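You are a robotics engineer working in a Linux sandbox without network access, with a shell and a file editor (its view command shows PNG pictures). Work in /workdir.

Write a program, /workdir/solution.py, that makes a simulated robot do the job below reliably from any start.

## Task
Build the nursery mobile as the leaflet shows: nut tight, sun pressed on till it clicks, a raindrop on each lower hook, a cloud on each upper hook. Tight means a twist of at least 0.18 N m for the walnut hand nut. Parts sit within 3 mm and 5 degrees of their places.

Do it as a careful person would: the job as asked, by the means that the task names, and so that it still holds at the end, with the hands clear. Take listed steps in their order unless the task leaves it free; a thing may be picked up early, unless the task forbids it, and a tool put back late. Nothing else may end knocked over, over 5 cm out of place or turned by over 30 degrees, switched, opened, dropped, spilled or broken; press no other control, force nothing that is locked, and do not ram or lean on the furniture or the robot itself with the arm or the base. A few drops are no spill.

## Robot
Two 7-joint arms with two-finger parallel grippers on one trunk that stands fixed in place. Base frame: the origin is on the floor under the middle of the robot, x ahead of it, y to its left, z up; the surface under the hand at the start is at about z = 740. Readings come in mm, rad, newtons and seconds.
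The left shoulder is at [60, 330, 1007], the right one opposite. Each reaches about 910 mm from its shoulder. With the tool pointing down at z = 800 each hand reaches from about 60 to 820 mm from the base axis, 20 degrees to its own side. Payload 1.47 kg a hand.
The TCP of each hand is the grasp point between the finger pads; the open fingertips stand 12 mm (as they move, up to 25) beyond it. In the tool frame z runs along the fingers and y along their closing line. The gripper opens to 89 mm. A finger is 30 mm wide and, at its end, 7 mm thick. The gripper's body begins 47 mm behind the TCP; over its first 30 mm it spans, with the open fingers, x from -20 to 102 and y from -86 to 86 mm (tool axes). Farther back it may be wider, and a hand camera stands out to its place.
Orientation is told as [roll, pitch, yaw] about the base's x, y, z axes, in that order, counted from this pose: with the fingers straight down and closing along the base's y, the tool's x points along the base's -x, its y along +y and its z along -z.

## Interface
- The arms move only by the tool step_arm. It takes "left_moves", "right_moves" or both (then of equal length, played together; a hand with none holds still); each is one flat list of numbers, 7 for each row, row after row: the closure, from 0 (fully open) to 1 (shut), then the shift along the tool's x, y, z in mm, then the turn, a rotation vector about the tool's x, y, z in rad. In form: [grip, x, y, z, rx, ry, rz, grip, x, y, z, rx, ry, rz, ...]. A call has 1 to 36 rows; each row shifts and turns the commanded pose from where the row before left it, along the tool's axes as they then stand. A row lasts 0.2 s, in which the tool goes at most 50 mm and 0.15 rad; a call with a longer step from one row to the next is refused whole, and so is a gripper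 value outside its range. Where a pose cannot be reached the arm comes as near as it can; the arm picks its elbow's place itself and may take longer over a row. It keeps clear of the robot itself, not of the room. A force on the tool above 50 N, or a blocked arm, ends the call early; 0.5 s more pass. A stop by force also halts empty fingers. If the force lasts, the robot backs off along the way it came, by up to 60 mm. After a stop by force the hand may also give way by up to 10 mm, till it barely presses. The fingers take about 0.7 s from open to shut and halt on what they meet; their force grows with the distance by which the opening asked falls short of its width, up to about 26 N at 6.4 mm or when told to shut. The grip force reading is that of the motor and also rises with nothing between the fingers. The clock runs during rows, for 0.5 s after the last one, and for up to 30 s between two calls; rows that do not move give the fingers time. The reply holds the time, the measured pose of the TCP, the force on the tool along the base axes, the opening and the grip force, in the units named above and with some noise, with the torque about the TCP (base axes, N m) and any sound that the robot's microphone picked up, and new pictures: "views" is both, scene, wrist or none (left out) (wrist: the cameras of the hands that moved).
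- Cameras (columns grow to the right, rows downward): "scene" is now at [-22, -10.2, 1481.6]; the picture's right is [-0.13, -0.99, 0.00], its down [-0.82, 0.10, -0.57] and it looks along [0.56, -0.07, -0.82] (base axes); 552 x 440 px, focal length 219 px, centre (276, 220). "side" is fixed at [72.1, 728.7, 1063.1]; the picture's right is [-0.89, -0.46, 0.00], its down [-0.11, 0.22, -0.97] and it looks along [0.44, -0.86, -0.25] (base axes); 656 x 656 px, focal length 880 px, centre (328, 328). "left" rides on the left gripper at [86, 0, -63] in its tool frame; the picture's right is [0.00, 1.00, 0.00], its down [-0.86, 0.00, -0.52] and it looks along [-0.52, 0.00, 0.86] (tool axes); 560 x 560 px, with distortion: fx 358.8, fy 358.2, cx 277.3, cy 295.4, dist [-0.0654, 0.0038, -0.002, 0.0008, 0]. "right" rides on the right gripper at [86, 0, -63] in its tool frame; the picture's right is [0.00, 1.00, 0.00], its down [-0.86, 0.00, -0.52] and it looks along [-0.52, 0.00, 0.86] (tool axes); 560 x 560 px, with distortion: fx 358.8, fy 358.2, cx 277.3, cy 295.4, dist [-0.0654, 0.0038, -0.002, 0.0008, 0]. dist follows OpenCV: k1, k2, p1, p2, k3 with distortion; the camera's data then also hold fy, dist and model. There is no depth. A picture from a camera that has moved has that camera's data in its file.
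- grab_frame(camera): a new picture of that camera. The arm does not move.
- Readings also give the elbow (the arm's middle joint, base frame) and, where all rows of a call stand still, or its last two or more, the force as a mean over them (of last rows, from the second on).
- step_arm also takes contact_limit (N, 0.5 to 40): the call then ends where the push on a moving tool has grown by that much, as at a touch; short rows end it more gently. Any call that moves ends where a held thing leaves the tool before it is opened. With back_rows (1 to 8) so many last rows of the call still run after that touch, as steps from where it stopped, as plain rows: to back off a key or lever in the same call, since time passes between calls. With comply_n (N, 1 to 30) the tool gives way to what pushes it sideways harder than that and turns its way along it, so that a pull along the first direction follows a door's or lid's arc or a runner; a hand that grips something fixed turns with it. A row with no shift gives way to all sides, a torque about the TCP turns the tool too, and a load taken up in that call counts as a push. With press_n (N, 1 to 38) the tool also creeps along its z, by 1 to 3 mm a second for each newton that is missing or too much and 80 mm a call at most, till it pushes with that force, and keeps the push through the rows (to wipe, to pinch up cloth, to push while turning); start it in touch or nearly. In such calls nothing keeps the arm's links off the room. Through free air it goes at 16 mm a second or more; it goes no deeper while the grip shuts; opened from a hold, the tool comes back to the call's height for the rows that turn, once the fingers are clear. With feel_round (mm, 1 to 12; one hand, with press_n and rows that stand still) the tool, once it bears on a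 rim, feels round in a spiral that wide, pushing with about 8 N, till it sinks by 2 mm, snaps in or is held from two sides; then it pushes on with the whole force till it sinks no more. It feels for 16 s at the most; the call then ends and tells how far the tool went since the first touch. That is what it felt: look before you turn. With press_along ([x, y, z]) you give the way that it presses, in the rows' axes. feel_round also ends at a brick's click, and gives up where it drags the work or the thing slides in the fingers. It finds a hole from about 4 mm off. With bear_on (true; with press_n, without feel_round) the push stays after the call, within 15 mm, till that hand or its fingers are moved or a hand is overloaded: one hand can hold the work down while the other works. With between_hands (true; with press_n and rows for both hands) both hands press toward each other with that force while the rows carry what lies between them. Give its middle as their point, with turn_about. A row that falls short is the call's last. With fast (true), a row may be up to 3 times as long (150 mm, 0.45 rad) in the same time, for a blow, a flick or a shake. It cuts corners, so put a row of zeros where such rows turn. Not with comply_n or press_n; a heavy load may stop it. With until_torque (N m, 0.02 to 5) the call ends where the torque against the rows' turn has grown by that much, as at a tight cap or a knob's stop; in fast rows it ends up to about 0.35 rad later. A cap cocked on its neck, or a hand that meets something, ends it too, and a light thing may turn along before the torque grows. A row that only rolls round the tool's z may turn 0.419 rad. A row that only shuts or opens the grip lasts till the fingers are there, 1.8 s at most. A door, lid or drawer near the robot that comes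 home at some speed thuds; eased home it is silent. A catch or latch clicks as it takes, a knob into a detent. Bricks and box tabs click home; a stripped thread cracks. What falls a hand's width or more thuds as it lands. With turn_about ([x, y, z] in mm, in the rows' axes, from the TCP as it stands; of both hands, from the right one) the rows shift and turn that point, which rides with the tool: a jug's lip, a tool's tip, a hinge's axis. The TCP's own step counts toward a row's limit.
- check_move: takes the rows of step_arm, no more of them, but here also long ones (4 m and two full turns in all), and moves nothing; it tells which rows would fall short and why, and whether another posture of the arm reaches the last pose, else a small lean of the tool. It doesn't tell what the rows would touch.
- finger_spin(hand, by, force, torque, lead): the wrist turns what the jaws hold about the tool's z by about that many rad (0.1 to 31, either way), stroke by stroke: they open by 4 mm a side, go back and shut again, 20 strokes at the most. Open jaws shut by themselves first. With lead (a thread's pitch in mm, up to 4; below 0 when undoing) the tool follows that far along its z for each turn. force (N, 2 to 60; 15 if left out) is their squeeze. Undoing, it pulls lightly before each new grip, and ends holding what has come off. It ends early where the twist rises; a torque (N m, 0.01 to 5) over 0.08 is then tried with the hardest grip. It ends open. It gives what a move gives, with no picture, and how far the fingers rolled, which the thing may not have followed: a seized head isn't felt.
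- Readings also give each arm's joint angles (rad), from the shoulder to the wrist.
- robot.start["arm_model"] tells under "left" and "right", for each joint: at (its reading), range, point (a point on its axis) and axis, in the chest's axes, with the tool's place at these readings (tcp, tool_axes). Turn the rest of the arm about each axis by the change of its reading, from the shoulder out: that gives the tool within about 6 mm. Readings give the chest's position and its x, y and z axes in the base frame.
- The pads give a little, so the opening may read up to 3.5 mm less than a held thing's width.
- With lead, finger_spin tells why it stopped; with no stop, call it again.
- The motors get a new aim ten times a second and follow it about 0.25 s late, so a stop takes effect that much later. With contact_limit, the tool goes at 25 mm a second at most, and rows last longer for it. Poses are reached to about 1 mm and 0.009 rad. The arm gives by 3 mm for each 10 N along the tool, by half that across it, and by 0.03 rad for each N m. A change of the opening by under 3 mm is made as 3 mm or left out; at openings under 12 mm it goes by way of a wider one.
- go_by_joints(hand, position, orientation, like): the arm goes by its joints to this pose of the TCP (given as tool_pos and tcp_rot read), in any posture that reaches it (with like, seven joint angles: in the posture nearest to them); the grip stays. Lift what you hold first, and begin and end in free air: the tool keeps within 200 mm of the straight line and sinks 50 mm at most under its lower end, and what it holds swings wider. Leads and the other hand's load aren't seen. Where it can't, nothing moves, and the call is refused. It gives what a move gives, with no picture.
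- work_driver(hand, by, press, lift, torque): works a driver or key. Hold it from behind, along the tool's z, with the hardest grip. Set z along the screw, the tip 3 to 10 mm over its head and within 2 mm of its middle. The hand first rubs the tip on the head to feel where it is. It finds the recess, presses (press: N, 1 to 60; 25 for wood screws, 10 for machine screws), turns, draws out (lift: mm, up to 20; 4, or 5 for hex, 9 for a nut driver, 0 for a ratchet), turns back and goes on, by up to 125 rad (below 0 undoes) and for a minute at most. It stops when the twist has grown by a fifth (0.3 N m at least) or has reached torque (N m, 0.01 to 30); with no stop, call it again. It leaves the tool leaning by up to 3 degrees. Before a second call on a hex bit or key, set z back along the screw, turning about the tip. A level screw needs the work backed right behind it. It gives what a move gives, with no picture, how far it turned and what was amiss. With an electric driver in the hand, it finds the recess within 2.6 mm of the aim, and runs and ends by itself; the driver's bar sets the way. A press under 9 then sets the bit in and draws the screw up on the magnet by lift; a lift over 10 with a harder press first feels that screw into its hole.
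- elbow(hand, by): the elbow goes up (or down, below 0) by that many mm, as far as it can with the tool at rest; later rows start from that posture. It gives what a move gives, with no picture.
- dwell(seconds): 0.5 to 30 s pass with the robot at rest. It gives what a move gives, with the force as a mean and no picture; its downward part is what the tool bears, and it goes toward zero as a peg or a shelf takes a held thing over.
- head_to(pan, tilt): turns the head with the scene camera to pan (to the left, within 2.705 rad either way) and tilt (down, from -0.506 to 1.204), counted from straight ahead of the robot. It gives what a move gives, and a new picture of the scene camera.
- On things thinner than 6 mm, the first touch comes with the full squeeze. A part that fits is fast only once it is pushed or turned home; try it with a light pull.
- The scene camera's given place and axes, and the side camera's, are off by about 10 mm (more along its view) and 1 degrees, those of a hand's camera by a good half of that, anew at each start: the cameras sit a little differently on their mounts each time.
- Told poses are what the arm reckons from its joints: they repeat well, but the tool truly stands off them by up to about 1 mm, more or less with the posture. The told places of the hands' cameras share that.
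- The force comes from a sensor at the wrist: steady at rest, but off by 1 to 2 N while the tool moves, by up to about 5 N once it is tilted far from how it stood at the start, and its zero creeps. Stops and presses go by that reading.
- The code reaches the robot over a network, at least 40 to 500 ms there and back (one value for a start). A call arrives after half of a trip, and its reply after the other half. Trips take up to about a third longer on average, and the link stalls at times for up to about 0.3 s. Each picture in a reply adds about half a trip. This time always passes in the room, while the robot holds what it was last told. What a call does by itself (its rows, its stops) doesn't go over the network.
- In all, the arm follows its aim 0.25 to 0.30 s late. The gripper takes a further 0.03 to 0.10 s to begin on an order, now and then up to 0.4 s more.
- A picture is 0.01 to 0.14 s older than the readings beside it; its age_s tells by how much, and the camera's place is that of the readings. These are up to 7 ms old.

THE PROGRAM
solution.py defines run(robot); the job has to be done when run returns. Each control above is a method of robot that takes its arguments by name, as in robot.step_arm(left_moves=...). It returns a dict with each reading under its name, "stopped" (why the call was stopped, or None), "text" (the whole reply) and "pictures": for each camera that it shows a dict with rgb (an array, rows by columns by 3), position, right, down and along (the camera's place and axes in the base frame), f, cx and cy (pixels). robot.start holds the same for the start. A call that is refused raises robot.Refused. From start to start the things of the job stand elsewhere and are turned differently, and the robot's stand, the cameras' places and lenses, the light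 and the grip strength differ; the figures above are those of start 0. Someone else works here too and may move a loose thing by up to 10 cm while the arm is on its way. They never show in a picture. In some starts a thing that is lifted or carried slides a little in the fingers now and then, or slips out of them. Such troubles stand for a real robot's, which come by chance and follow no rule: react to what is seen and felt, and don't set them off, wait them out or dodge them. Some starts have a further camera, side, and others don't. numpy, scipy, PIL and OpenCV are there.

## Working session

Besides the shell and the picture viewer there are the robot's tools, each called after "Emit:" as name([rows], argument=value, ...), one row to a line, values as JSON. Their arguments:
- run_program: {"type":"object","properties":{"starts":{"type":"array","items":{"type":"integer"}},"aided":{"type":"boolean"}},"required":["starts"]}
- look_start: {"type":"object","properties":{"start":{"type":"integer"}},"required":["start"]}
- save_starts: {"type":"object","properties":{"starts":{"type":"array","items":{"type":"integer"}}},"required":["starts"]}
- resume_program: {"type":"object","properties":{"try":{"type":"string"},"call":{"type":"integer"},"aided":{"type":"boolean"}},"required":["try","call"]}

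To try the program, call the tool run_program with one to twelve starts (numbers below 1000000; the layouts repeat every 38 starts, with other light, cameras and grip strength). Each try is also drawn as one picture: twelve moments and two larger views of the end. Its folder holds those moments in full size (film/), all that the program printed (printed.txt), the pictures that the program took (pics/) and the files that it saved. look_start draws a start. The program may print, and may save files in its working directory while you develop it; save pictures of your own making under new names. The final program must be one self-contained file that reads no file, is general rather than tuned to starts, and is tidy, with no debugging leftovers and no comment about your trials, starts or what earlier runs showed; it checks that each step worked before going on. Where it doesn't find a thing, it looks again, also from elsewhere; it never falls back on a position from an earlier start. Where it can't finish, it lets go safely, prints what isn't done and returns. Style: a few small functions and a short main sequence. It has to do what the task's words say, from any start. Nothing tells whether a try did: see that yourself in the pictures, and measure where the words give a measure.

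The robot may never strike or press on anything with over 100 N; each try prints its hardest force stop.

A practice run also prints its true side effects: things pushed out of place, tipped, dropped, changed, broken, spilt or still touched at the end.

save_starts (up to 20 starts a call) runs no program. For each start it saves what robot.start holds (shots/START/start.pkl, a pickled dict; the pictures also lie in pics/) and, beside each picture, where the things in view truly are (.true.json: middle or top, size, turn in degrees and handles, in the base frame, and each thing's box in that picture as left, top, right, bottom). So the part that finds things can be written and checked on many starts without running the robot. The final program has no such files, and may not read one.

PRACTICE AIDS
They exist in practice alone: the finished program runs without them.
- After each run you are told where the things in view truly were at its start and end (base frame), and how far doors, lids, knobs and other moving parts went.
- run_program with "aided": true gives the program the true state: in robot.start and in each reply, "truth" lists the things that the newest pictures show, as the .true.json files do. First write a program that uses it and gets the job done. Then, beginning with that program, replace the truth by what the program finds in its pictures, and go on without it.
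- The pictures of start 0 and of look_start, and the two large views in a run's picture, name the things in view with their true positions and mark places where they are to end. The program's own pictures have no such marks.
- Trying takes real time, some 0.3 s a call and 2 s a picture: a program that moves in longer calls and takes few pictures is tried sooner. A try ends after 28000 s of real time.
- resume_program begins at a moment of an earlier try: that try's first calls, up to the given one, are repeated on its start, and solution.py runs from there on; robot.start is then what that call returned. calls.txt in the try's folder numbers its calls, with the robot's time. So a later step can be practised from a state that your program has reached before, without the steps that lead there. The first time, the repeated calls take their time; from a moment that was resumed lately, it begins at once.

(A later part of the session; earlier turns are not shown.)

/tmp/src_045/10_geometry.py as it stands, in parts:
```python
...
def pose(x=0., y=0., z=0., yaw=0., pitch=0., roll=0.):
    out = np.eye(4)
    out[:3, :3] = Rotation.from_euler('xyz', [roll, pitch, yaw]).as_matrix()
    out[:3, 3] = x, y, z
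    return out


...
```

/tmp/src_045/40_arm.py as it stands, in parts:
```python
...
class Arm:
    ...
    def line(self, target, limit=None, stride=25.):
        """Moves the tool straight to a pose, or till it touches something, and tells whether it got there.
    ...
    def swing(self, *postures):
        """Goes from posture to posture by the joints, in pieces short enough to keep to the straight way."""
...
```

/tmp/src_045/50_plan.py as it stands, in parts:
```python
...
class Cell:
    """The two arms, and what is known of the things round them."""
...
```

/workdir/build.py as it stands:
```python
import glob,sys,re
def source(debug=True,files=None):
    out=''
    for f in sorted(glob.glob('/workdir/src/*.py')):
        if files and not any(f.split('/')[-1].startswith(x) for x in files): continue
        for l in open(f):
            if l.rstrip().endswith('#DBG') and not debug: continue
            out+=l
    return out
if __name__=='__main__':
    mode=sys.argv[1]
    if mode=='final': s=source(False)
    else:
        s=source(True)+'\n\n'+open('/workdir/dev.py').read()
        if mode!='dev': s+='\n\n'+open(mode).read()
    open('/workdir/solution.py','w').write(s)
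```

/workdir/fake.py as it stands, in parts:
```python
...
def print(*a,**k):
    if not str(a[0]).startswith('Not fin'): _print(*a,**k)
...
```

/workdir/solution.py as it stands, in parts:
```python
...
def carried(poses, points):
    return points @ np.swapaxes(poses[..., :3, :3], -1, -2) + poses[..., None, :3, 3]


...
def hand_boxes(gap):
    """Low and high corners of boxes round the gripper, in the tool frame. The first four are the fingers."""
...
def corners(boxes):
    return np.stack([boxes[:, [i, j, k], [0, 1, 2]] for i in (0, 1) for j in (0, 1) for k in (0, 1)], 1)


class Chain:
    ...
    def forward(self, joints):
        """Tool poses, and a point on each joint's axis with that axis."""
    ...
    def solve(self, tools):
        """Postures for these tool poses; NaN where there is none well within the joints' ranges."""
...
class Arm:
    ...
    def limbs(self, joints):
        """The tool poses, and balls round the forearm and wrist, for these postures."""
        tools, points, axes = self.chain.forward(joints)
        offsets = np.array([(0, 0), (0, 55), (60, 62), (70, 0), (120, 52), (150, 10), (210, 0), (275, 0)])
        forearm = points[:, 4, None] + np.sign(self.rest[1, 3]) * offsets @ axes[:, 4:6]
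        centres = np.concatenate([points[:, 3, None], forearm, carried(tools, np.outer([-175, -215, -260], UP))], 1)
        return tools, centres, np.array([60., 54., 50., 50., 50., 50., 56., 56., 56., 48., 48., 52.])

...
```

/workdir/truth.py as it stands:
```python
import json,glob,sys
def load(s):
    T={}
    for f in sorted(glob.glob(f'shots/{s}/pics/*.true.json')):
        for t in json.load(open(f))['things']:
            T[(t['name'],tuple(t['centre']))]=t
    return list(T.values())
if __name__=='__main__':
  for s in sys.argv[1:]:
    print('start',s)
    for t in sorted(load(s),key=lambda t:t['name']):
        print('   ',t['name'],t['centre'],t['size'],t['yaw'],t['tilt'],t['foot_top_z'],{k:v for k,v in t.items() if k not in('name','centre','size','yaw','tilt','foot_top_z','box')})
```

```bash
cd /workdir; head -20 runs/046_start115/calls.txt; cat runs/046_start115/printed.txt | head; head -30 fake.py; cat > t35.py <<'E'
import pickle,glob,numpy as np
import solution as S
np.set_printoptions(precision=2,suppress=True,linewidth=200)
class R: pass
for n in [115,1,39,0]:
    r=R(); r.start=pickle.load(open(f'shots/{n}/start.pkl','rb'))
    for side in ('left','right'):
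        a=S.Arm(r,side)
        print(n,side,a.joints,a.tool[:3,3],r.start[side+'_elbow'],a.chain.solve(a.rest)[0])
E
python t35.py
```

```text
1 1.4 s step_arm
2 2.9 s step_arm
3 5.4 s go_by_joints
4 7.9 s go_by_joints
5 9.9 s go_by_joints
6 11.0 s step_arm
7 12.1 s step_arm
8 13.4 s go_by_joints
9 14.5 s step_arm
10 15.6 s step_arm
11 16.9 s go_by_joints
12 18.0 s step_arm
13 19.1 s step_arm
14 20.4 s go_by_joints
15 21.5 s step_arm
16 22.5 s step_arm
17 23.9 s go_by_joints
18 25.0 s step_arm
19 26.1 s step_arm
20 27.4 s go_by_joints
find_base: the right arm fell short: stopped (right hand): the arm was blocked; the commanded pose is now the measured one
find_base: the right arm fell short: stopped (right hand): the arm was blocked; the commanded pose is now the measured one
find_base: the right arm fell short: stopped (right hand): the arm was blocked; the commanded pose is now the measured one
find_base: the right arm fell short: stopped (right hand): the arm was blocked; the commanded pose is now the measured one
find_base: the right arm fell short: stopped (right hand): the arm was blocked; the commanded pose is now the measured one
find_base: the right arm fell short: stopped (right hand): the arm was blocked; the commanded pose is now the measured one
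Not finished, because the right arm fell short: stopped (right hand): the arm was blocked; the commanded pose is now the measured one. Not in place: post, teal ring, large cross, sleeve, small cross, red ring, nut, sun, raindrop, cloud, raindrop, cloud, raindrop, cloud, raindrop, cloud.
import build,sys,pickle,time,os,traceback
exec(build.source()+open('dev.py').read())
from truth import load
S0=pickle.load(open('shots/0/start.pkl','rb'))
VERB=os.environ.get('V')
OUT=[]
def note(*a):
    OUT.append(' '.join(fmt(x) for x in a))
    if VERB: print(OUT[-1])
def record(*a,**k): pass
class Fake:
    Refused=KeyError
    def __init__(s):
        s.start=S0; s.ch={a:Chain(S0['arm_model'][a],np.array(S0['chest position'])) for a in('left','right')}
        s.q={a:np.array(S0[a+'_joint angles']) for a in s.ch}; s.T={a:s.ch[a].forward(s.q[a])[0][0] for a in s.ch}; s.g={a:89 for a in s.ch}; s.n=0
    def reply(s,stopped=None):
        r=dict(stopped=stopped,text='rose to the torque',heard='snap' if s.press else None,time=0); s.n+=1; s.press=False
        for a in s.ch:
            r[a+'_tool_pos']=s.T[a][:3,3]; r[a+'_tcp_rot']=Rotation.from_matrix((s.T[a]@DOWN)[:3,:3]).as_euler('xyz'); r[a+'_joint angles']=s.q[a]; r[a+'_wrist_force']=[0,0,0]
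            r[a+'_finger_gap']=s.g[a]
        return r
    press=False
    def go_by_joints(s,hand,position,orientation,like):
        s.q[hand]=np.array(like); s.T[hand]=s.ch[hand].forward(s.q[hand])[0][0]; return s.reply()
    def finger_spin(s,hand,**k): return {**s.reply(),"fingers rolled":38}
    def step_arm(s,**k):
        a='left' if 'left_moves' in k else 'right'; rows=np.reshape(k[a+'_moves'],(-1,7)); s.press='press_n' in k
        for r in rows: s.T[a]=s.T[a]@nudged(np.eye(4),r[1:])[0]
        s.g[a]=89*(1-rows[-1,0])
        if s.g[a]==0 and s.width: s.g[a]=s.width
115 left [ 1.06 -0.27 -0.57  2.15 -0.15  1.22 -2.59] [ 433.7  161.3 1009. ] [67.1, 375.0, 1301.0] [ 0.   -0.64  0.    1.81  0.    1.96  0.  ]
115 right [ 1.97 -0.68 -1.54  1.76 -0.69  1.44 -2.59] [ 568.  -300.  1003.6] [179.9, -478.2, 1235.0] [ 0.   -0.64  0.    1.81 -0.    1.96  0.  ]
1 left [ 0.88 -0.29 -0.21  1.98 -0.06  1.44 -2.46] [ 379.4   97.1 1089.4] [47.0, 363.1, 1303.0] [-0.   -0.64  0.    1.81  0.    1.97  0.  ]
1 right [ 1.35 -0.66 -0.8   2.21 -0.46  1.44 -2.41] [ 402.7 -228.3 1037.5] [62.9, -485.9, 1260.1] [ 0.   -0.64  0.    1.81 -0.    1.97  0.  ]
39 left [ 1.02 -0.19 -0.5   1.96 -0.09  1.34 -2.59] [ 443.4  131.5 1054.8] [77.0, 350.9, 1302.9] [ 0.   -0.64  0.    1.81 -0.    1.96  0.  ]
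39 right [ 1.15 -0.65 -0.65  2.19 -0.38  1.5  -2.52] [ 389.1 -250.  1067.6] [29.9, -473.9, 1266.0] [ 0.   -0.64  0.    1.81 -0.    1.96  0.  ]
0 left [ 0.7  -0.22 -0.02  2.01 -0.01  1.35 -2.47] [ 384.8   72.9 1058.3] [50.9, 339.1, 1303.9] [-0.   -0.64  0.    1.81  0.    1.97 -0.  ]
0 right [-1.32 -0.57  0.91  2.04  0.45  1.48  2.61] [ 449.2 -376.7 1064. ] [66.9, -192.1, 1270.0] [-0.   -0.64  0.    1.81 -0.    1.97  0.  ]
```

```bash
cd /workdir; cat > t35.py <<'E'
import pickle,glob,numpy as np
import solution as S
np.set_printoptions(precision=2,suppress=True,linewidth=200)
class R: pass
for n in list(range(40))+[115,127]:
    r=R(); r.start=pickle.load(open(f'shots/{n}/start.pkl','rb'))
    for side in ('left','right'):
        a=S.Arm(r,side)
        q=np.linspace(a.joints,a.chain.solve(a.rest)[0],30)
        tools,c,rad=a.limbs(q)
        hand=S.carried(tools,S.corners(S.hand_boxes(89)).reshape(-1,3))
        sg=np.sign(a.rest[1,3])
        print(n,side,a.joints,'tool',a.tool[:3,3].round(),'out: arm %.0f hand %.0f'%((sg*c[...,1]+rad).max(),(sg*hand[...,1]).max()),'in: %.0f'%(sg*hand[...,1]).min(),'low %.0f'%hand[...,2].min())
E
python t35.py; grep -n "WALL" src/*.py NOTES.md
```

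```text
0 left [ 0.7  -0.22 -0.02  2.01 -0.01  1.35 -2.47] tool [ 385.   73. 1058.] out: arm 442 hand 420 in: -17 low 1046
0 right [-1.32 -0.57  0.91  2.04  0.45  1.48  2.61] tool [ 449. -377. 1064.] out: arm 442 hand 467 in: 225 low 1052
1 left [ 0.88 -0.29 -0.21  1.98 -0.06  1.44 -2.46] tool [ 379.   97. 1089.] out: arm 442 hand 420 in: 6 low 1078
1 right [ 1.35 -0.66 -0.8   2.21 -0.46  1.44 -2.41] tool [ 403. -228. 1038.] out: arm 546 hand 428 in: 138 low 1026
2 left [ 0.69 -0.27 -0.25  2.09 -0.07  1.32 -2.67] tool [ 430.  170. 1045.] out: arm 443 hand 420 in: 81 low 1032
2 right [-1.03  0.67  1.46  1.67 -0.68  1.42 -2.62] tool [ 594. -295.  994.] out: arm 524 hand 420 in: 178 low 959
3 left [ 0.62 -0.47 -0.28  2.13 -0.12  1.46 -2.76] tool [ 395.  242. 1083.] out: arm 452 hand 421 in: 152 low 1071
3 right [ 1.02 -0.42 -0.36  2.04 -0.14  1.5  -2.44] tool [ 367. -138. 1099.] out: arm 464 hand 420 in: 48 low 1087
4 left [ 1.06 -0.38 -0.38  2.08 -0.14  1.42 -2.42] tool [ 372.  121. 1073.] out: arm 458 hand 420 in: 30 low 1061
4 right [ 1.33 -0.69 -0.74  2.12 -0.45  1.57 -2.43] tool [ 396. -240. 1080.] out: arm 550 hand 426 in: 150 low 1068
5 left [ 1.07 -0.46 -0.41  2.1  -0.18  1.48 -2.42] tool [ 363.  147. 1088.] out: arm 477 hand 420 in: 56 low 1075
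5 right [ 1.49 -0.41 -0.87  2.   -0.31  1.42 -2.44] tool [ 434. -162. 1064.] out: arm 489 hand 425 in: 72 low 1053
6 left [ 0.7  -0.16 -0.22  2.1  -0.04  1.2  -2.64] tool [ 442.  136. 1006.] out: arm 442 hand 420 in: 45 low 994
6 right [ 1.48 -0.42 -0.87  2.   -0.32  1.43 -2.44] tool [ 432. -164. 1067.] out: arm 491 hand 425 in: 75 low 1055
7 left [ 0.25  0.07  0.28  1.65 -0.02  1.42 -2.61] tool [ 494.   83. 1075.] out: arm 442 hand 420 in: -8 low 1063
7 right [-1.11 -0.65  0.71  2.18  0.41  1.5   2.6 ] tool [ 404. -376. 1063.] out: arm 442 hand 467 in: 229 low 1050
8 left [ 0.72 -0.15 -0.21  1.93 -0.03  1.36 -2.62] tool [ 445.  125. 1060.] out: arm 442 hand 420 in: 35 low 1048
8 right [ 1.76 -0.86 -1.17  2.07 -0.77  1.51 -2.32] tool [ 474. -253. 1003.] out: arm 589 hand 449 in: 163 low 991
9 left [ 0.59 -0.21  0.08  2.    0.02  1.36 -2.48] tool [ 386.   69. 1060.] out: arm 442 hand 420 in: -21 low 1048
9 right [ 1.1  -0.61 -0.79  2.19 -0.43  1.42 -2.67] tool [ 424. -304. 1040.] out: arm 529 hand 436 in: 214 low 1029
10 left [ 0.69 -0.27 -0.24  2.01 -0.07  1.38 -2.68] tool [ 431.  170. 1070.] out: arm 442 hand 420 in: 80 low 1057
10 right [ 1.07 -0.43 -0.59  2.15 -0.24  1.36 -2.57] tool [ 416. -202. 1047.] out: arm 476 hand 423 in: 112 low 1035
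11 left [ 0.68 -0.28 -0.26  2.15 -0.07  1.25 -2.69] tool [ 428.  175. 1024.] out: arm 443 hand 420 in: 86 low 1011
11 right [ 1.13 -0.41 -0.7   2.01 -0.27  1.46 -2.64] tool [ 437. -231. 1081.] out: arm 479 hand 426 in: 141 low 1069
12 left [ 1.27 -0.37 -0.86  2.07 -0.29  1.33 -2.63] tool [ 458.  222. 1036.] out: arm 479 hand 428 in: 132 low 1024
12 right [ 0.97 -0.19 -0.45  2.01 -0.09  1.31 -2.6 ] tool [ 442. -136. 1043.] out: arm 446 hand 420 in: 47 low 1031
13 left [ 1.09 -0.44 -0.72  1.98 -0.28  1.5  -2.71] tool [ 443.  265. 1094.] out: arm 485 hand 428 in: 175 low 1082
13 right [ 0.84 -0.33 -0.19  2.02 -0.06  1.44 -2.48] tool [ 376. -110. 1087.] out: arm 442 hand 420 in: 20 low 1075
14 left [ 0.7  -0.2  -0.23  2.11 -0.05  1.23 -2.65] tool [ 438.  149. 1016.] out: arm 442 hand 420 in: 59 low 1004
14 right [ 1.26 -0.31 -0.86  2.16 -0.25  1.2  -2.62] tool [ 456. -202.  995.] out: arm 468 hand 427 in: 112 low 983
15 left [ 1.06 -0.36 -0.38  2.03 -0.13  1.45 -2.42] tool [ 374.  118. 1088.] out: arm 456 hand 420 in: 28 low 1076
15 right [ 1.43 -0.53 -0.84  2.11 -0.39  1.41 -2.42] tool [ 421. -192. 1048.] out: arm 513 hand 426 in: 103 low 1036
16 left [ 1.41 -0.89 -0.73  2.14 -0.56  1.72 -2.34] tool [ 373.  274. 1091.] out: arm 596 hand 428 in: 184 low 1080
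16 right [ 0.65 -0.2   0.03  1.92  0.01  1.42 -2.46] tool [ 386.  -65. 1082.] out: arm 442 hand 420 in: -25 low 1070
17 left [ 0.66 -0.37 -0.28  2.18 -0.1   1.33 -2.71] tool [ 413.  208. 1043.] out: arm 444 hand 421 in: 119 low 1031
17 right [ 1.02 -0.36 -0.53  2.03 -0.18  1.43 -2.6 ] tool [ 423. -188. 1077.] out: arm 460 hand 422 in: 98 low 1066
18 left [ 0.68 -0.3  -0.25  2.05 -0.07  1.38 -2.69] tool [ 425.  182. 1066.] out: arm 443 hand 420 in: 92 low 1054
18 right [ 0.94 -0.16 -0.43  2.08 -0.07  1.22 -2.6 ] tool [ 444. -130. 1010.] out: arm 445 hand 420 in: 40 low 998
19 left [ 0.66 -0.38 -0.28  2.17 -0.11  1.35 -2.72] tool [ 412.  212. 1049.] out: arm 444 hand 421 in: 122 low 1037
19 right [ 1.07 -0.4  -0.39  2.09 -0.15  1.43 -2.42] tool [ 371. -127. 1076.] out: arm 463 hand 420 in: 37 low 1064
20 left [ 0.67 -0.32 -0.25  2.03 -0.08  1.42 -2.7 ] tool [ 422.  191. 1081.] out: arm 443 hand 420 in: 101 low 1069
20 right [ 1.05 -0.43 -0.38  2.09 -0.16  1.45 -2.42] tool [ 367. -137. 1083.] out: arm 468 hand 420 in: 47 low 1071
21 left [ 0.7  -0.23 -0.23  1.98 -0.05  1.39 -2.66] tool [ 435.  158. 1071.] out: arm 442 hand 420 in: 68 low 1059
21 right [ 1.46 -0.3  -0.91  2.13 -0.25  1.21 -2.48] tool [ 440. -144. 1000.] out: arm 471 hand 424 in: 55 low 987
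22 left [ 0.63 -0.44 -0.28  2.15 -0.12  1.42 -2.74] tool [ 401.  231. 1070.] out: arm 448 hand 421 in: 141 low 1058
22 right [ 1.09 -0.36 -0.62  2.18 -0.22  1.27 -2.57] tool [ 424. -185. 1019.] out: arm 464 hand 423 in: 95 low 1006
23 left [ 0.69 -0.25 -0.24  2.07 -0.06  1.31 -2.67] tool [ 433.  163. 1044.] out: arm 442 hand 420 in: 73 low 1032
23 right [ 1.09 -0.4  -0.62  2.19 -0.24  1.29 -2.57] tool [ 421. -194. 1025.] out: arm 471 hand 423 in: 103 low 1014
24 left [ 0.94 -0.36 -0.74  2.23 -0.26  1.2  -2.81] tool [454. 288. 993.] out: arm 477 hand 432 in: 197 low 982
24 right [ 0.62 -0.11 -0.1   1.99 -0.01  1.26 -2.62] tool [ 449. -111. 1025.] out: arm 442 hand 420 in: 21 low 1014
25 left [ 1.99 -0.88 -1.41  1.65 -0.87  1.64 -2.56] tool [ 576.  335. 1028.] out: arm 616 hand 504 in: 240 low 1016
25 right [ 1.05 -0.39 -0.37  2.05 -0.14  1.46 -2.43] tool [ 370. -126. 1089.] out: arm 460 hand 420 in: 36 low 1077
26 left [ 0.5  -0.    0.08  1.96  0.    1.19 -2.56] tool [458.  71. 998.] out: arm 442 hand 420 in: -19 low 986
26 right [ 1.18 -0.52 -0.95  2.13 -0.43  1.35 -2.74] tool [ 458. -319. 1024.] out: arm 517 hand 442 in: 230 low 1012
27 left [ 0.71 -0.21 -0.25  2.12 -0.06  1.23 -2.65] tool [ 436.  154. 1014.] out: arm 443 hand 420 in: 64 low 1003
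27 right [ 1.44 -0.44 -0.89  2.16 -0.35  1.28 -2.44] tool [ 429. -174. 1012.] out: arm 494 hand 426 in: 84 low 1000
28 left [ 0.69 -0.25 -0.24  2.   -0.06  1.38 -2.67] tool [ 433.  164. 1068.] out: arm 442 hand 420 in: 73 low 1056
28 right [ 1.45 -0.36 -0.91  2.16 -0.3   1.23 -2.46] tool [ 435. -157. 1000.] out: arm 480 hand 425 in: 67 low 988
29 left [-1.02 -0.27  0.86  2.14  0.22  1.19  2.88] tool [483. 364. 992.] out: arm 448 hand 454 in: 226 low 981
29 right [ 0.66 -0.12  0.07  1.91  0.01  1.35 -2.42] tool [ 390.  -33. 1057.] out: arm 442 hand 420 in: -57 low 1045
30 left [ 0.68 -0.33 -0.26  2.12 -0.09  1.34 -2.7 ] tool [ 421.  192. 1050.] out: arm 443 hand 420 in: 102 low 1037
30 right [ 1.46 -0.29 -0.87  1.99 -0.23  1.34 -2.48] tool [ 442. -138. 1048.] out: arm 469 hand 424 in: 48 low 1036
31 left [ 0.64 -0.18  0.05  1.97  0.01  1.35 -2.46] tool [ 387.   57. 1059.] out: arm 442 hand 420 in: -32 low 1048
31 right [-1.06 -0.6   0.63  2.11  0.34  1.54  2.62] tool [ 400. -389. 1089.] out: arm 449 hand 479 in: 233 low 1077
32 left [ 0.69 -0.26 -0.25  2.13 -0.07  1.27 -2.68] tool [ 430.  170. 1028.] out: arm 443 hand 420 in: 80 low 1016
32 right [-0.6   0.39  0.9   1.61 -0.32  1.29 -2.79] tool [ 609. -253.  994.] out: arm 442 hand 420 in: 162 low 982
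33 left [ 0.88 -0.28 -0.21  1.98 -0.06  1.45 -2.46] tool [ 380.   98. 1089.] out: arm 442 hand 420 in: 7 low 1077
33 right [ 1.38 -0.6  -0.8   2.14 -0.42  1.46 -2.42] tool [ 410. -215. 1054.] out: arm 531 hand 427 in: 125 low 1041
34 left [ 0.58 -0.2   0.09  1.96  0.02  1.38 -2.48] tool [ 386.   64. 1070.] out: arm 442 hand 420 in: -25 low 1058
34 right [ 1.66 -0.78 -1.14  2.15 -0.7   1.42 -2.35] tool [ 459. -249.  994.] out: arm 576 hand 446 in: 160 low 982
35 left [ 0.85 -0.39 -0.23  2.11 -0.09  1.42 -2.49] tool [ 368.  133. 1076.] out: arm 448 hand 420 in: 43 low 1063
35 right [ 1.47 -0.45 -0.87  2.05 -0.34  1.4  -2.43] tool [ 430. -171. 1053.] out: arm 497 hand 425 in: 82 low 1041
36 left [ 0.7  -0.2  -0.23  2.08 -0.05  1.25 -2.65] tool [ 439.  147. 1024.] out: arm 442 hand 420 in: 57 low 1011
36 right [ 1.37 -0.61 -0.83  2.22 -0.44  1.38 -2.41] tool [ 411. -214. 1025.] out: arm 533 hand 428 in: 124 low 1013
37 left [ 0.48 -0.03  0.08  1.89  0.    1.28 -2.57] tool [ 456.   77. 1029.] out: arm 442 hand 420 in: -13 low 1017
37 right [ 1.25 -0.85 -0.68  2.19 -0.5   1.67 -2.43] tool [ 365. -284. 1085.] out: arm 584 hand 428 in: 195 low 1073
38 left [ 0.09  0.13  0.42  1.77 -0.05  1.26 -2.61] tool [ 511.   88. 1014.] out: arm 442 hand 420 in: -2 low 1001
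38 right [ 1.32 -0.72 -0.71  2.08 -0.45  1.64 -2.43] tool [ 388. -252. 1100.] out: arm 556 hand 426 in: 162 low 1088
39 left [ 1.02 -0.19 -0.5   1.96 -0.09  1.34 -2.59] tool [ 443.  132. 1055.] out: arm 447 hand 420 in: 41 low 1043
39 right [ 1.15 -0.65 -0.65  2.19 -0.38  1.5  -2.52] tool [ 389. -250. 1068.] out: arm 534 hand 426 in: 160 low 1056
115 left [ 1.06 -0.27 -0.57  2.15 -0.15  1.22 -2.59] tool [ 434.  161. 1009.] out: arm 451 hand 422 in: 71 low 998
115 right [ 1.97 -0.68 -1.54  1.76 -0.69  1.44 -2.59] tool [ 568. -300. 1004.] out: arm 576 hand 475 in: 211 low 992
127 left [ 0.64 -0.39 -0.26  2.03 -0.1   1.48 -2.73] tool [ 409.  217. 1098.] out: arm 443 hand 420 in: 126 low 1086
127 right [ 1.46 -0.32 -0.9   2.11 -0.26  1.25 -2.47] tool [ 439. -146. 1010.] out: arm 474 hand 425 in: 56 low 999
src/10_geometry.py:20:WALL = -625.
src/50_plan.py:13:    sill = [(x, WALL, 215, 35) for x in range(-800, -360, 40)]
src/50_plan.py:124:        gaps.append((carried(inverse(self.frame), centres)[..., 1] - radii).min(1) - WALL)
```

```bash
cd /workdir; cat build.py; ls x | tail -5; cat > x/x115.py <<'E'
def run(robot):
    np.set_printoptions(precision=2, suppress=True, linewidth=200)
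    cell = Cell(robot)
    orig = Arm.call
    def call(self, control, **k):
        r = orig(self, control, **k)
        print(control, self.side, k.get('like') and np.array(k['like']), '->', self.joints, self.tool[:3, 3], r[self.side + '_elbow'], self.force, r['stopped'])
        return r
    Arm.call = call
    for arm in cell.arms:
        arm.line(pose(z=max(0, 1100 - arm.tool[2, 3])) @ arm.tool, stride=40.)
    with suppress(Trouble):
        for arm in cell.arms:
            arm.swing(arm.chain.solve(arm.rest)[0])
    robot.head_to(pan=-1.5, tilt=.5)
E
python build.py x/x115.py; grep -h '"' shots/115/pics/*scene*.true.json | head -0; python - <<'E'
import json,glob
for f in glob.glob('/workdir/shots/115/pics/*scene*.true.json'):
    d=json.load(open(f))
    for t in (d if isinstance(d,list) else d.get('things',d)):
        print(str(t)[:160])
E
```

```text
import glob,sys,re
def source(debug=True,files=None):
    out=''
    for f in sorted(glob.glob('/workdir/src/*.py')):
        if files and not any(f.split('/')[-1].startswith(x) for x in files): continue
        for l in open(f):
            if l.rstrip().endswith('#DBG') and not debug: continue
            out+=l
    return out
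if __name__=='__main__':
    mode=sys.argv[1]
    if mode=='final': s=source(False)
    else:
        s=source(True)+'\n\n'+open('/workdir/dev.py').read()
        if mode!='dev': s+='\n\n'+open(mode).read()
    open('/workdir/solution.py','w').write(s)
heldup.py
mast.py
teal.py
twist.py
twist2.py
{'name': 'mobile post', 'centre': [528.0, 149.0, 852.0], 'size': [24.0, 24.0, 207.0], 'yaw': -91.0, 'tilt': 0, 'foot_top_z': [749.0, 956.0], 'box': [211, 175, 2
{'name': 'teal felt ring', 'centre': [516.0, 289.0, 752.0], 'size': [58.0, 58.0, 10.0], 'yaw': -91.0, 'tilt': 0, 'foot_top_z': [747.0, 757.0], 'box': [170, 213,
{'name': 'large hook cross', 'centre': [335.0, 234.0, 756.0], 'size': [195.0, 195.0, 17.0], 'yaw': -91.0, 'tilt': 0, 'foot_top_z': [747.0, 764.0], 'box': [154, 
{'name': 'white spacer sleeve', 'centre': [484.0, 214.0, 769.0], 'size': [22.0, 22.0, 44.0], 'yaw': -1.0, 'tilt': 0, 'foot_top_z': [747.0, 791.0], 'box': [196, 
{'name': 'small hook cross', 'centre': [480.0, -160.0, 756.0], 'size': [108.0, 108.0, 18.0], 'yaw': -91.0, 'tilt': 0, 'foot_top_z': [746.0, 765.0], 'box': [301,
{'name': 'red spacer ring', 'centre': [298.0, 86.0, 752.0], 'size': [28.0, 28.0, 10.0], 'yaw': -116.0, 'tilt': 0, 'foot_top_z': [747.0, 757.0], 'box': [235, 276
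{'name': 'blue felt raindrop', 'centre': [371.0, -294.0, 772.0], 'size': [25.0, 25.0, 64.0], 'yaw': -53.0, 'tilt': 0, 'foot_top_z': [740.0, 804.0], 'box': [363,
{'name': 'white felt cloud', 'centre': [449.0, -280.0, 771.0], 'size': [48.0, 22.0, 55.0], 'yaw': -108.0, 'tilt': 15, 'foot_top_z': [737.0, 804.0], 'box': [348,
{'name': 'blue felt raindrop', 'centre': [289.0, -283.0, 772.0], 'size': [25.0, 25.0, 64.0], 'yaw': 56.0, 'tilt': 0, 'foot_top_z': [740.0, 804.0], 'box': [366, 
{'name': 'white felt cloud', 'centre': [368.0, -142.0, 774.0], 'size': [48.0, 22.0, 55.0], 'yaw': -63.0, 'tilt': 0, 'foot_top_z': [747.0, 802.0], 'box': [310, 2
{'name': 'blue felt raindrop', 'centre': [261.0, -166.0, 779.0], 'size': [25.0, 25.0, 64.0], 'yaw': -174.0, 'tilt': 0, 'foot_top_z': [747.0, 811.0], 'box': [326
{'name': 'white felt cloud', 'centre': [294.0, -25.0, 774.0], 'size': [48.0, 22.0, 55.0], 'yaw': -121.0, 'tilt': 0, 'foot_top_z': [747.0, 802.0], 'box': [271, 2
{'name': 'blue felt raindrop', 'centre': [222.0, -289.0, 772.0], 'size': [25.0, 25.0, 64.0], 'yaw': -75.0, 'tilt': 0, 'foot_top_z': [740.0, 804.0], 'box': [374,
{'name': 'white felt cloud', 'centre': [369.0, -75.0, 774.0], 'size': [48.0, 22.0, 55.0], 'yaw': 176.0, 'tilt': 0, 'foot_top_z': [747.0, 802.0], 'box': [291, 24
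{'name': 'walnut hand nut', 'centre': [231.0, -67.0, 754.0], 'size': [30.0, 30.0, 14.0], 'yaw': 43.0, 'tilt': 0, 'foot_top_z': [747.0, 761.0], 'box': [290, 296,
{'name': 'yellow felt sun', 'centre': [537.0, -71.0, 762.0], 'size': [44.0, 44.0, 30.0], 'yaw': -91.0, 'tilt': 0, 'foot_top_z': [747.0, 777.0], 'box': [283, 205
```

Emit:
run_program(starts=[115])

```text
start 115: the program ran to its end; ended at 13 s after 6 calls; force stops 0; side effects: none; picture: runs/048_start115/film.png
truly, at the start (base frame, mm): mobile post middle [528.0, 149.0, 852.0], turned -91.0 degrees; teal felt ring middle [516.0, 289.0, 752.0], turned -91.0 degrees; large hook cross middle [335.0, 234.0, 756.0], turned -91.0 degrees; white spacer sleeve middle [484.0, 214.0, 769.0], turned -1.0 degrees; small hook cross middle [480.0, -160.0, 756.0], turned -91.0 degrees; red spacer ring middle [298.0, 86.0, 752.0], turned -116.0 degrees; blue felt raindrop middle [371.0, -294.0, 772.0], turned -53.0 degrees; white felt cloud middle [449.0, -280.0, 771.0], turned -108.0 degrees; blue felt raindrop middle [289.0, -283.0, 772.0], turned 56.0 degrees; white felt cloud middle [368.0, -142.0, 774.0], turned -63.0 degrees; blue felt raindrop middle [261.0, -166.0, 779.0], turned -174.0 degrees; white felt cloud middle [294.0, -25.0, 774.0], turned -121.0 degrees; blue felt raindrop middle [222.0, -289.0, 772.0], turned -75.0 degrees; white felt cloud middle [369.0, -75.0, 774.0], turned 176.0 degrees; walnut hand nut middle [231.0, -67.0, 754.0], turned 43.0 degrees; yellow felt sun middle [537.0, -71.0, 762.0], turned -91.0 degrees
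truly, at the end (base frame, mm): mobile post middle [528.0, 149.0, 852.0], turned -91.0 degrees; teal felt ring middle [516.0, 289.0, 752.0], turned -91.0 degrees; large hook cross middle [335.0, 234.0, 756.0], turned -91.0 degrees; white spacer sleeve middle [484.0, 214.0, 769.0], turned -1.0 degrees; small hook cross middle [480.0, -160.0, 756.0], turned -91.0 degrees; red spacer ring middle [298.0, 86.0, 752.0], turned -116.0 degrees; blue felt raindrop middle [371.0, -294.0, 772.0], turned -53.0 degrees; white felt cloud middle [449.0, -280.0, 771.0], turned -108.0 degrees; blue felt raindrop middle [289.0, -283.0, 772.0], turned 56.0 degrees; white felt cloud middle [368.0, -142.0, 774.0], turned -63.0 degrees; blue felt raindrop middle [261.0, -166.0, 779.0], turned -174.0 degrees; white felt cloud middle [294.0, -25.0, 774.0], turned -121.0 degrees; blue felt raindrop middle [222.0, -289.0, 772.0], turned -75.0 degrees; white felt cloud middle [369.0, -75.0, 774.0], turned 176.0 degrees; walnut hand nut middle [231.0, -67.0, 754.0], turned 43.0 degrees; yellow felt sun middle [537.0, -71.0, 762.0], turned -91.0 degrees
step_arm left None -> [ 1.05 -0.27 -0.53  1.9  -0.14  1.48 -2.59] [ 433.4  161.2 1100.3] [66.2, 374.0, 1301.1] [0.  0.  0.2] None
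step_arm right None -> [ 2.06 -0.61 -1.51  1.49 -0.61  1.67 -2.66] [ 568.1 -300.6 1100. ] [184.2, -451.9, 1248.9] [-0.2 -0.2  0. ] None
go_by_joints left [ 0.53 -0.46 -0.27  1.86 -0.07  1.72 -1.3 ] -> [ 0.52 -0.46 -0.26  1.86 -0.07  1.72 -1.3 ] [ 383.1  274.  1175.6] [-6.2, 383.9, 1292.1] [ 0.  -0.1  0.1] None
go_by_joints left [ 0.   -0.64  0.    1.81  0.    1.96  0.  ] -> [ 0.02 -0.64 -0.01  1.81 -0.01  1.97  0.01] [ 289.6  330.  1230.3] [-72.0, 333.0, 1273.9] [-0.2  0.1  0.5] None
go_by_joints right [ 1.03 -0.63 -0.76  1.65 -0.31  1.82 -1.33] -> [ 1.44 -0.61 -1.06  1.6  -0.43  1.74 -1.9 ] [ 481.1 -364.4 1177.7] [86.2, -481.1, 1262.1] [-0.5  0.6 -0.4] stopped (right hand): the arm was blocked; the commanded pose is now the measured one
```

```bash
cd /workdir; ls runs/048_start115 runs/048_start115/*/; cat runs/048_start115/printed.txt | tail -3
```

```text
runs/048_start115:
calls.txt
film
film.png
notes.txt
pics
printed.txt
solution.py

runs/048_start115/film/:
00_0s.png
01_0s.png
02_5s.png
03_5s.png
04_5s.png
05_5s.png
06_12s.png
07_12s.png
08_12s.png
09_12s.png
10_13s.png
11_13s.png

runs/048_start115/pics/:
000_left.json
000_left.png
000_right.json
000_right.png
000_scene.json
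000_scene.png
000_side.json
000_side.png
007_scene.json
007_scene.png
go_by_joints left [ 0.53 -0.46 -0.27  1.86 -0.07  1.72 -1.3 ] -> [ 0.52 -0.46 -0.26  1.86 -0.07  1.72 -1.3 ] [ 383.1  274.  1175.6] [-6.2, 383.9, 1292.1] [ 0.  -0.1  0.1] None
go_by_joints left [ 0.   -0.64  0.    1.81  0.    1.96  0.  ] -> [ 0.02 -0.64 -0.01  1.81 -0.01  1.97  0.01] [ 289.6  330.  1230.3] [-72.0, 333.0, 1273.9] [-0.2  0.1  0.5] None
go_by_joints right [ 1.03 -0.63 -0.76  1.65 -0.31  1.82 -1.33] -> [ 1.44 -0.61 -1.06  1.6  -0.43  1.74 -1.9 ] [ 481.1 -364.4 1177.7] [86.2, -481.1, 1262.1] [-0.5  0.6 -0.4] stopped (right hand): the arm was blocked; the commanded pose is now the measured one
```

View /workdir/runs/048_start115/film.png

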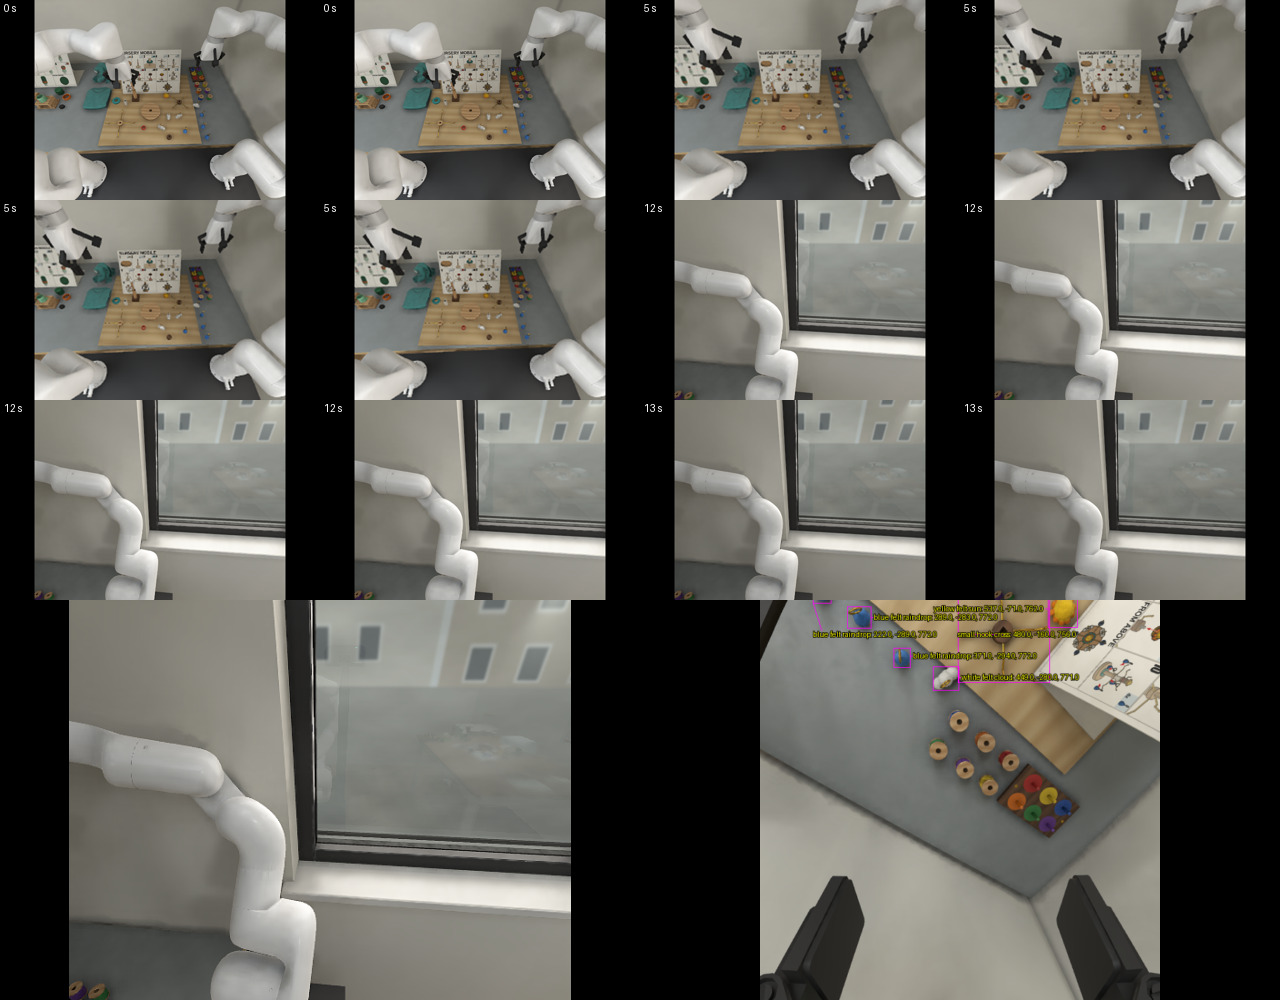

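```bash
cd /workdir; python build.py final; cat > t36.py <<'E'
import pickle,glob,numpy as np,json
import solution as S
np.set_printoptions(precision=2,suppress=True,linewidth=200)
class R: pass
r=R(); r.start=pickle.load(open(f'shots/115/start.pkl','rb'))
a=S.Arm(r,'right')
for q in ([2.06,-0.61,-1.51,1.49,-0.61,1.67,-2.66],[1.44,-0.61,-1.06,1.6,-0.43,1.74,-1.9],[1.03,-0.63,-0.76,1.65,-0.31,1.82,-1.33]):
    t,c,rad=a.limbs(np.array(q)); print(q,(c[0,:,1]-rad).round(), a.chain.forward(np.array(q))[1][0].round().tolist())
E
python t36.py; grep -n "def load" -A25 truth.py | head -50
```

```text
[2.06, -0.61, -1.51, 1.49, -0.61, 1.67, -2.66] [-511. -386. -431. -465. -415. -485. -468. -487. -518. -344. -344. -348.] [[60.0, -330.0, 1007.0], [60.0, -330.0, 1007.0], [139.0, -478.0, 1247.0], [184.0, -451.0, 1249.0], [499.0, -332.0, 1347.0], [499.0, -332.0, 1347.0], [566.0, -296.0, 1250.0]]
[1.44, -0.61, -1.06, 1.6, -0.43, 1.74, -1.9] [-541. -476. -524. -548. -493. -557. -532. -541. -561. -436. -441. -451.] [[60.0, -330.0, 1007.0], [60.0, -330.0, 1007.0], [38.0, -496.0, 1247.0], [86.0, -481.0, 1262.0], [397.0, -422.0, 1414.0], [397.0, -422.0, 1414.0], [473.0, -384.0, 1325.0]]
[1.03, -0.63, -0.76, 1.65, -0.31, 1.82, -1.33] [-530. -498. -547. -565. -507. -567. -538. -540. -552. -463. -470. -481.] [[60.0, -330.0, 1007.0], [60.0, -330.0, 1007.0], [-29.0, -478.0, 1244.0], [18.0, -470.0, 1266.0], [313.0, -444.0, 1455.0], [313.0, -444.0, 1455.0], [394.0, -412.0, 1369.0]]
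2:def load(s):
3-    T={}
4-    for f in sorted(glob.glob(f'shots/{s}/pics/*.true.json')):
5-        for t in json.load(open(f))['things']:
6-            T[(t['name'],tuple(t['centre']))]=t
7-    return list(T.values())
8-if __name__=='__main__':
9-  for s in sys.argv[1:]:
10-    print('start',s)
11-    for t in sorted(load(s),key=lambda t:t['name']):
12-        print('   ',t['name'],t['centre'],t['size'],t['yaw'],t['tilt'],t['foot_top_z'],{k:v for k,v in t.items() if k not in('name','centre','size','yaw','tilt','foot_top_z','box')})
```

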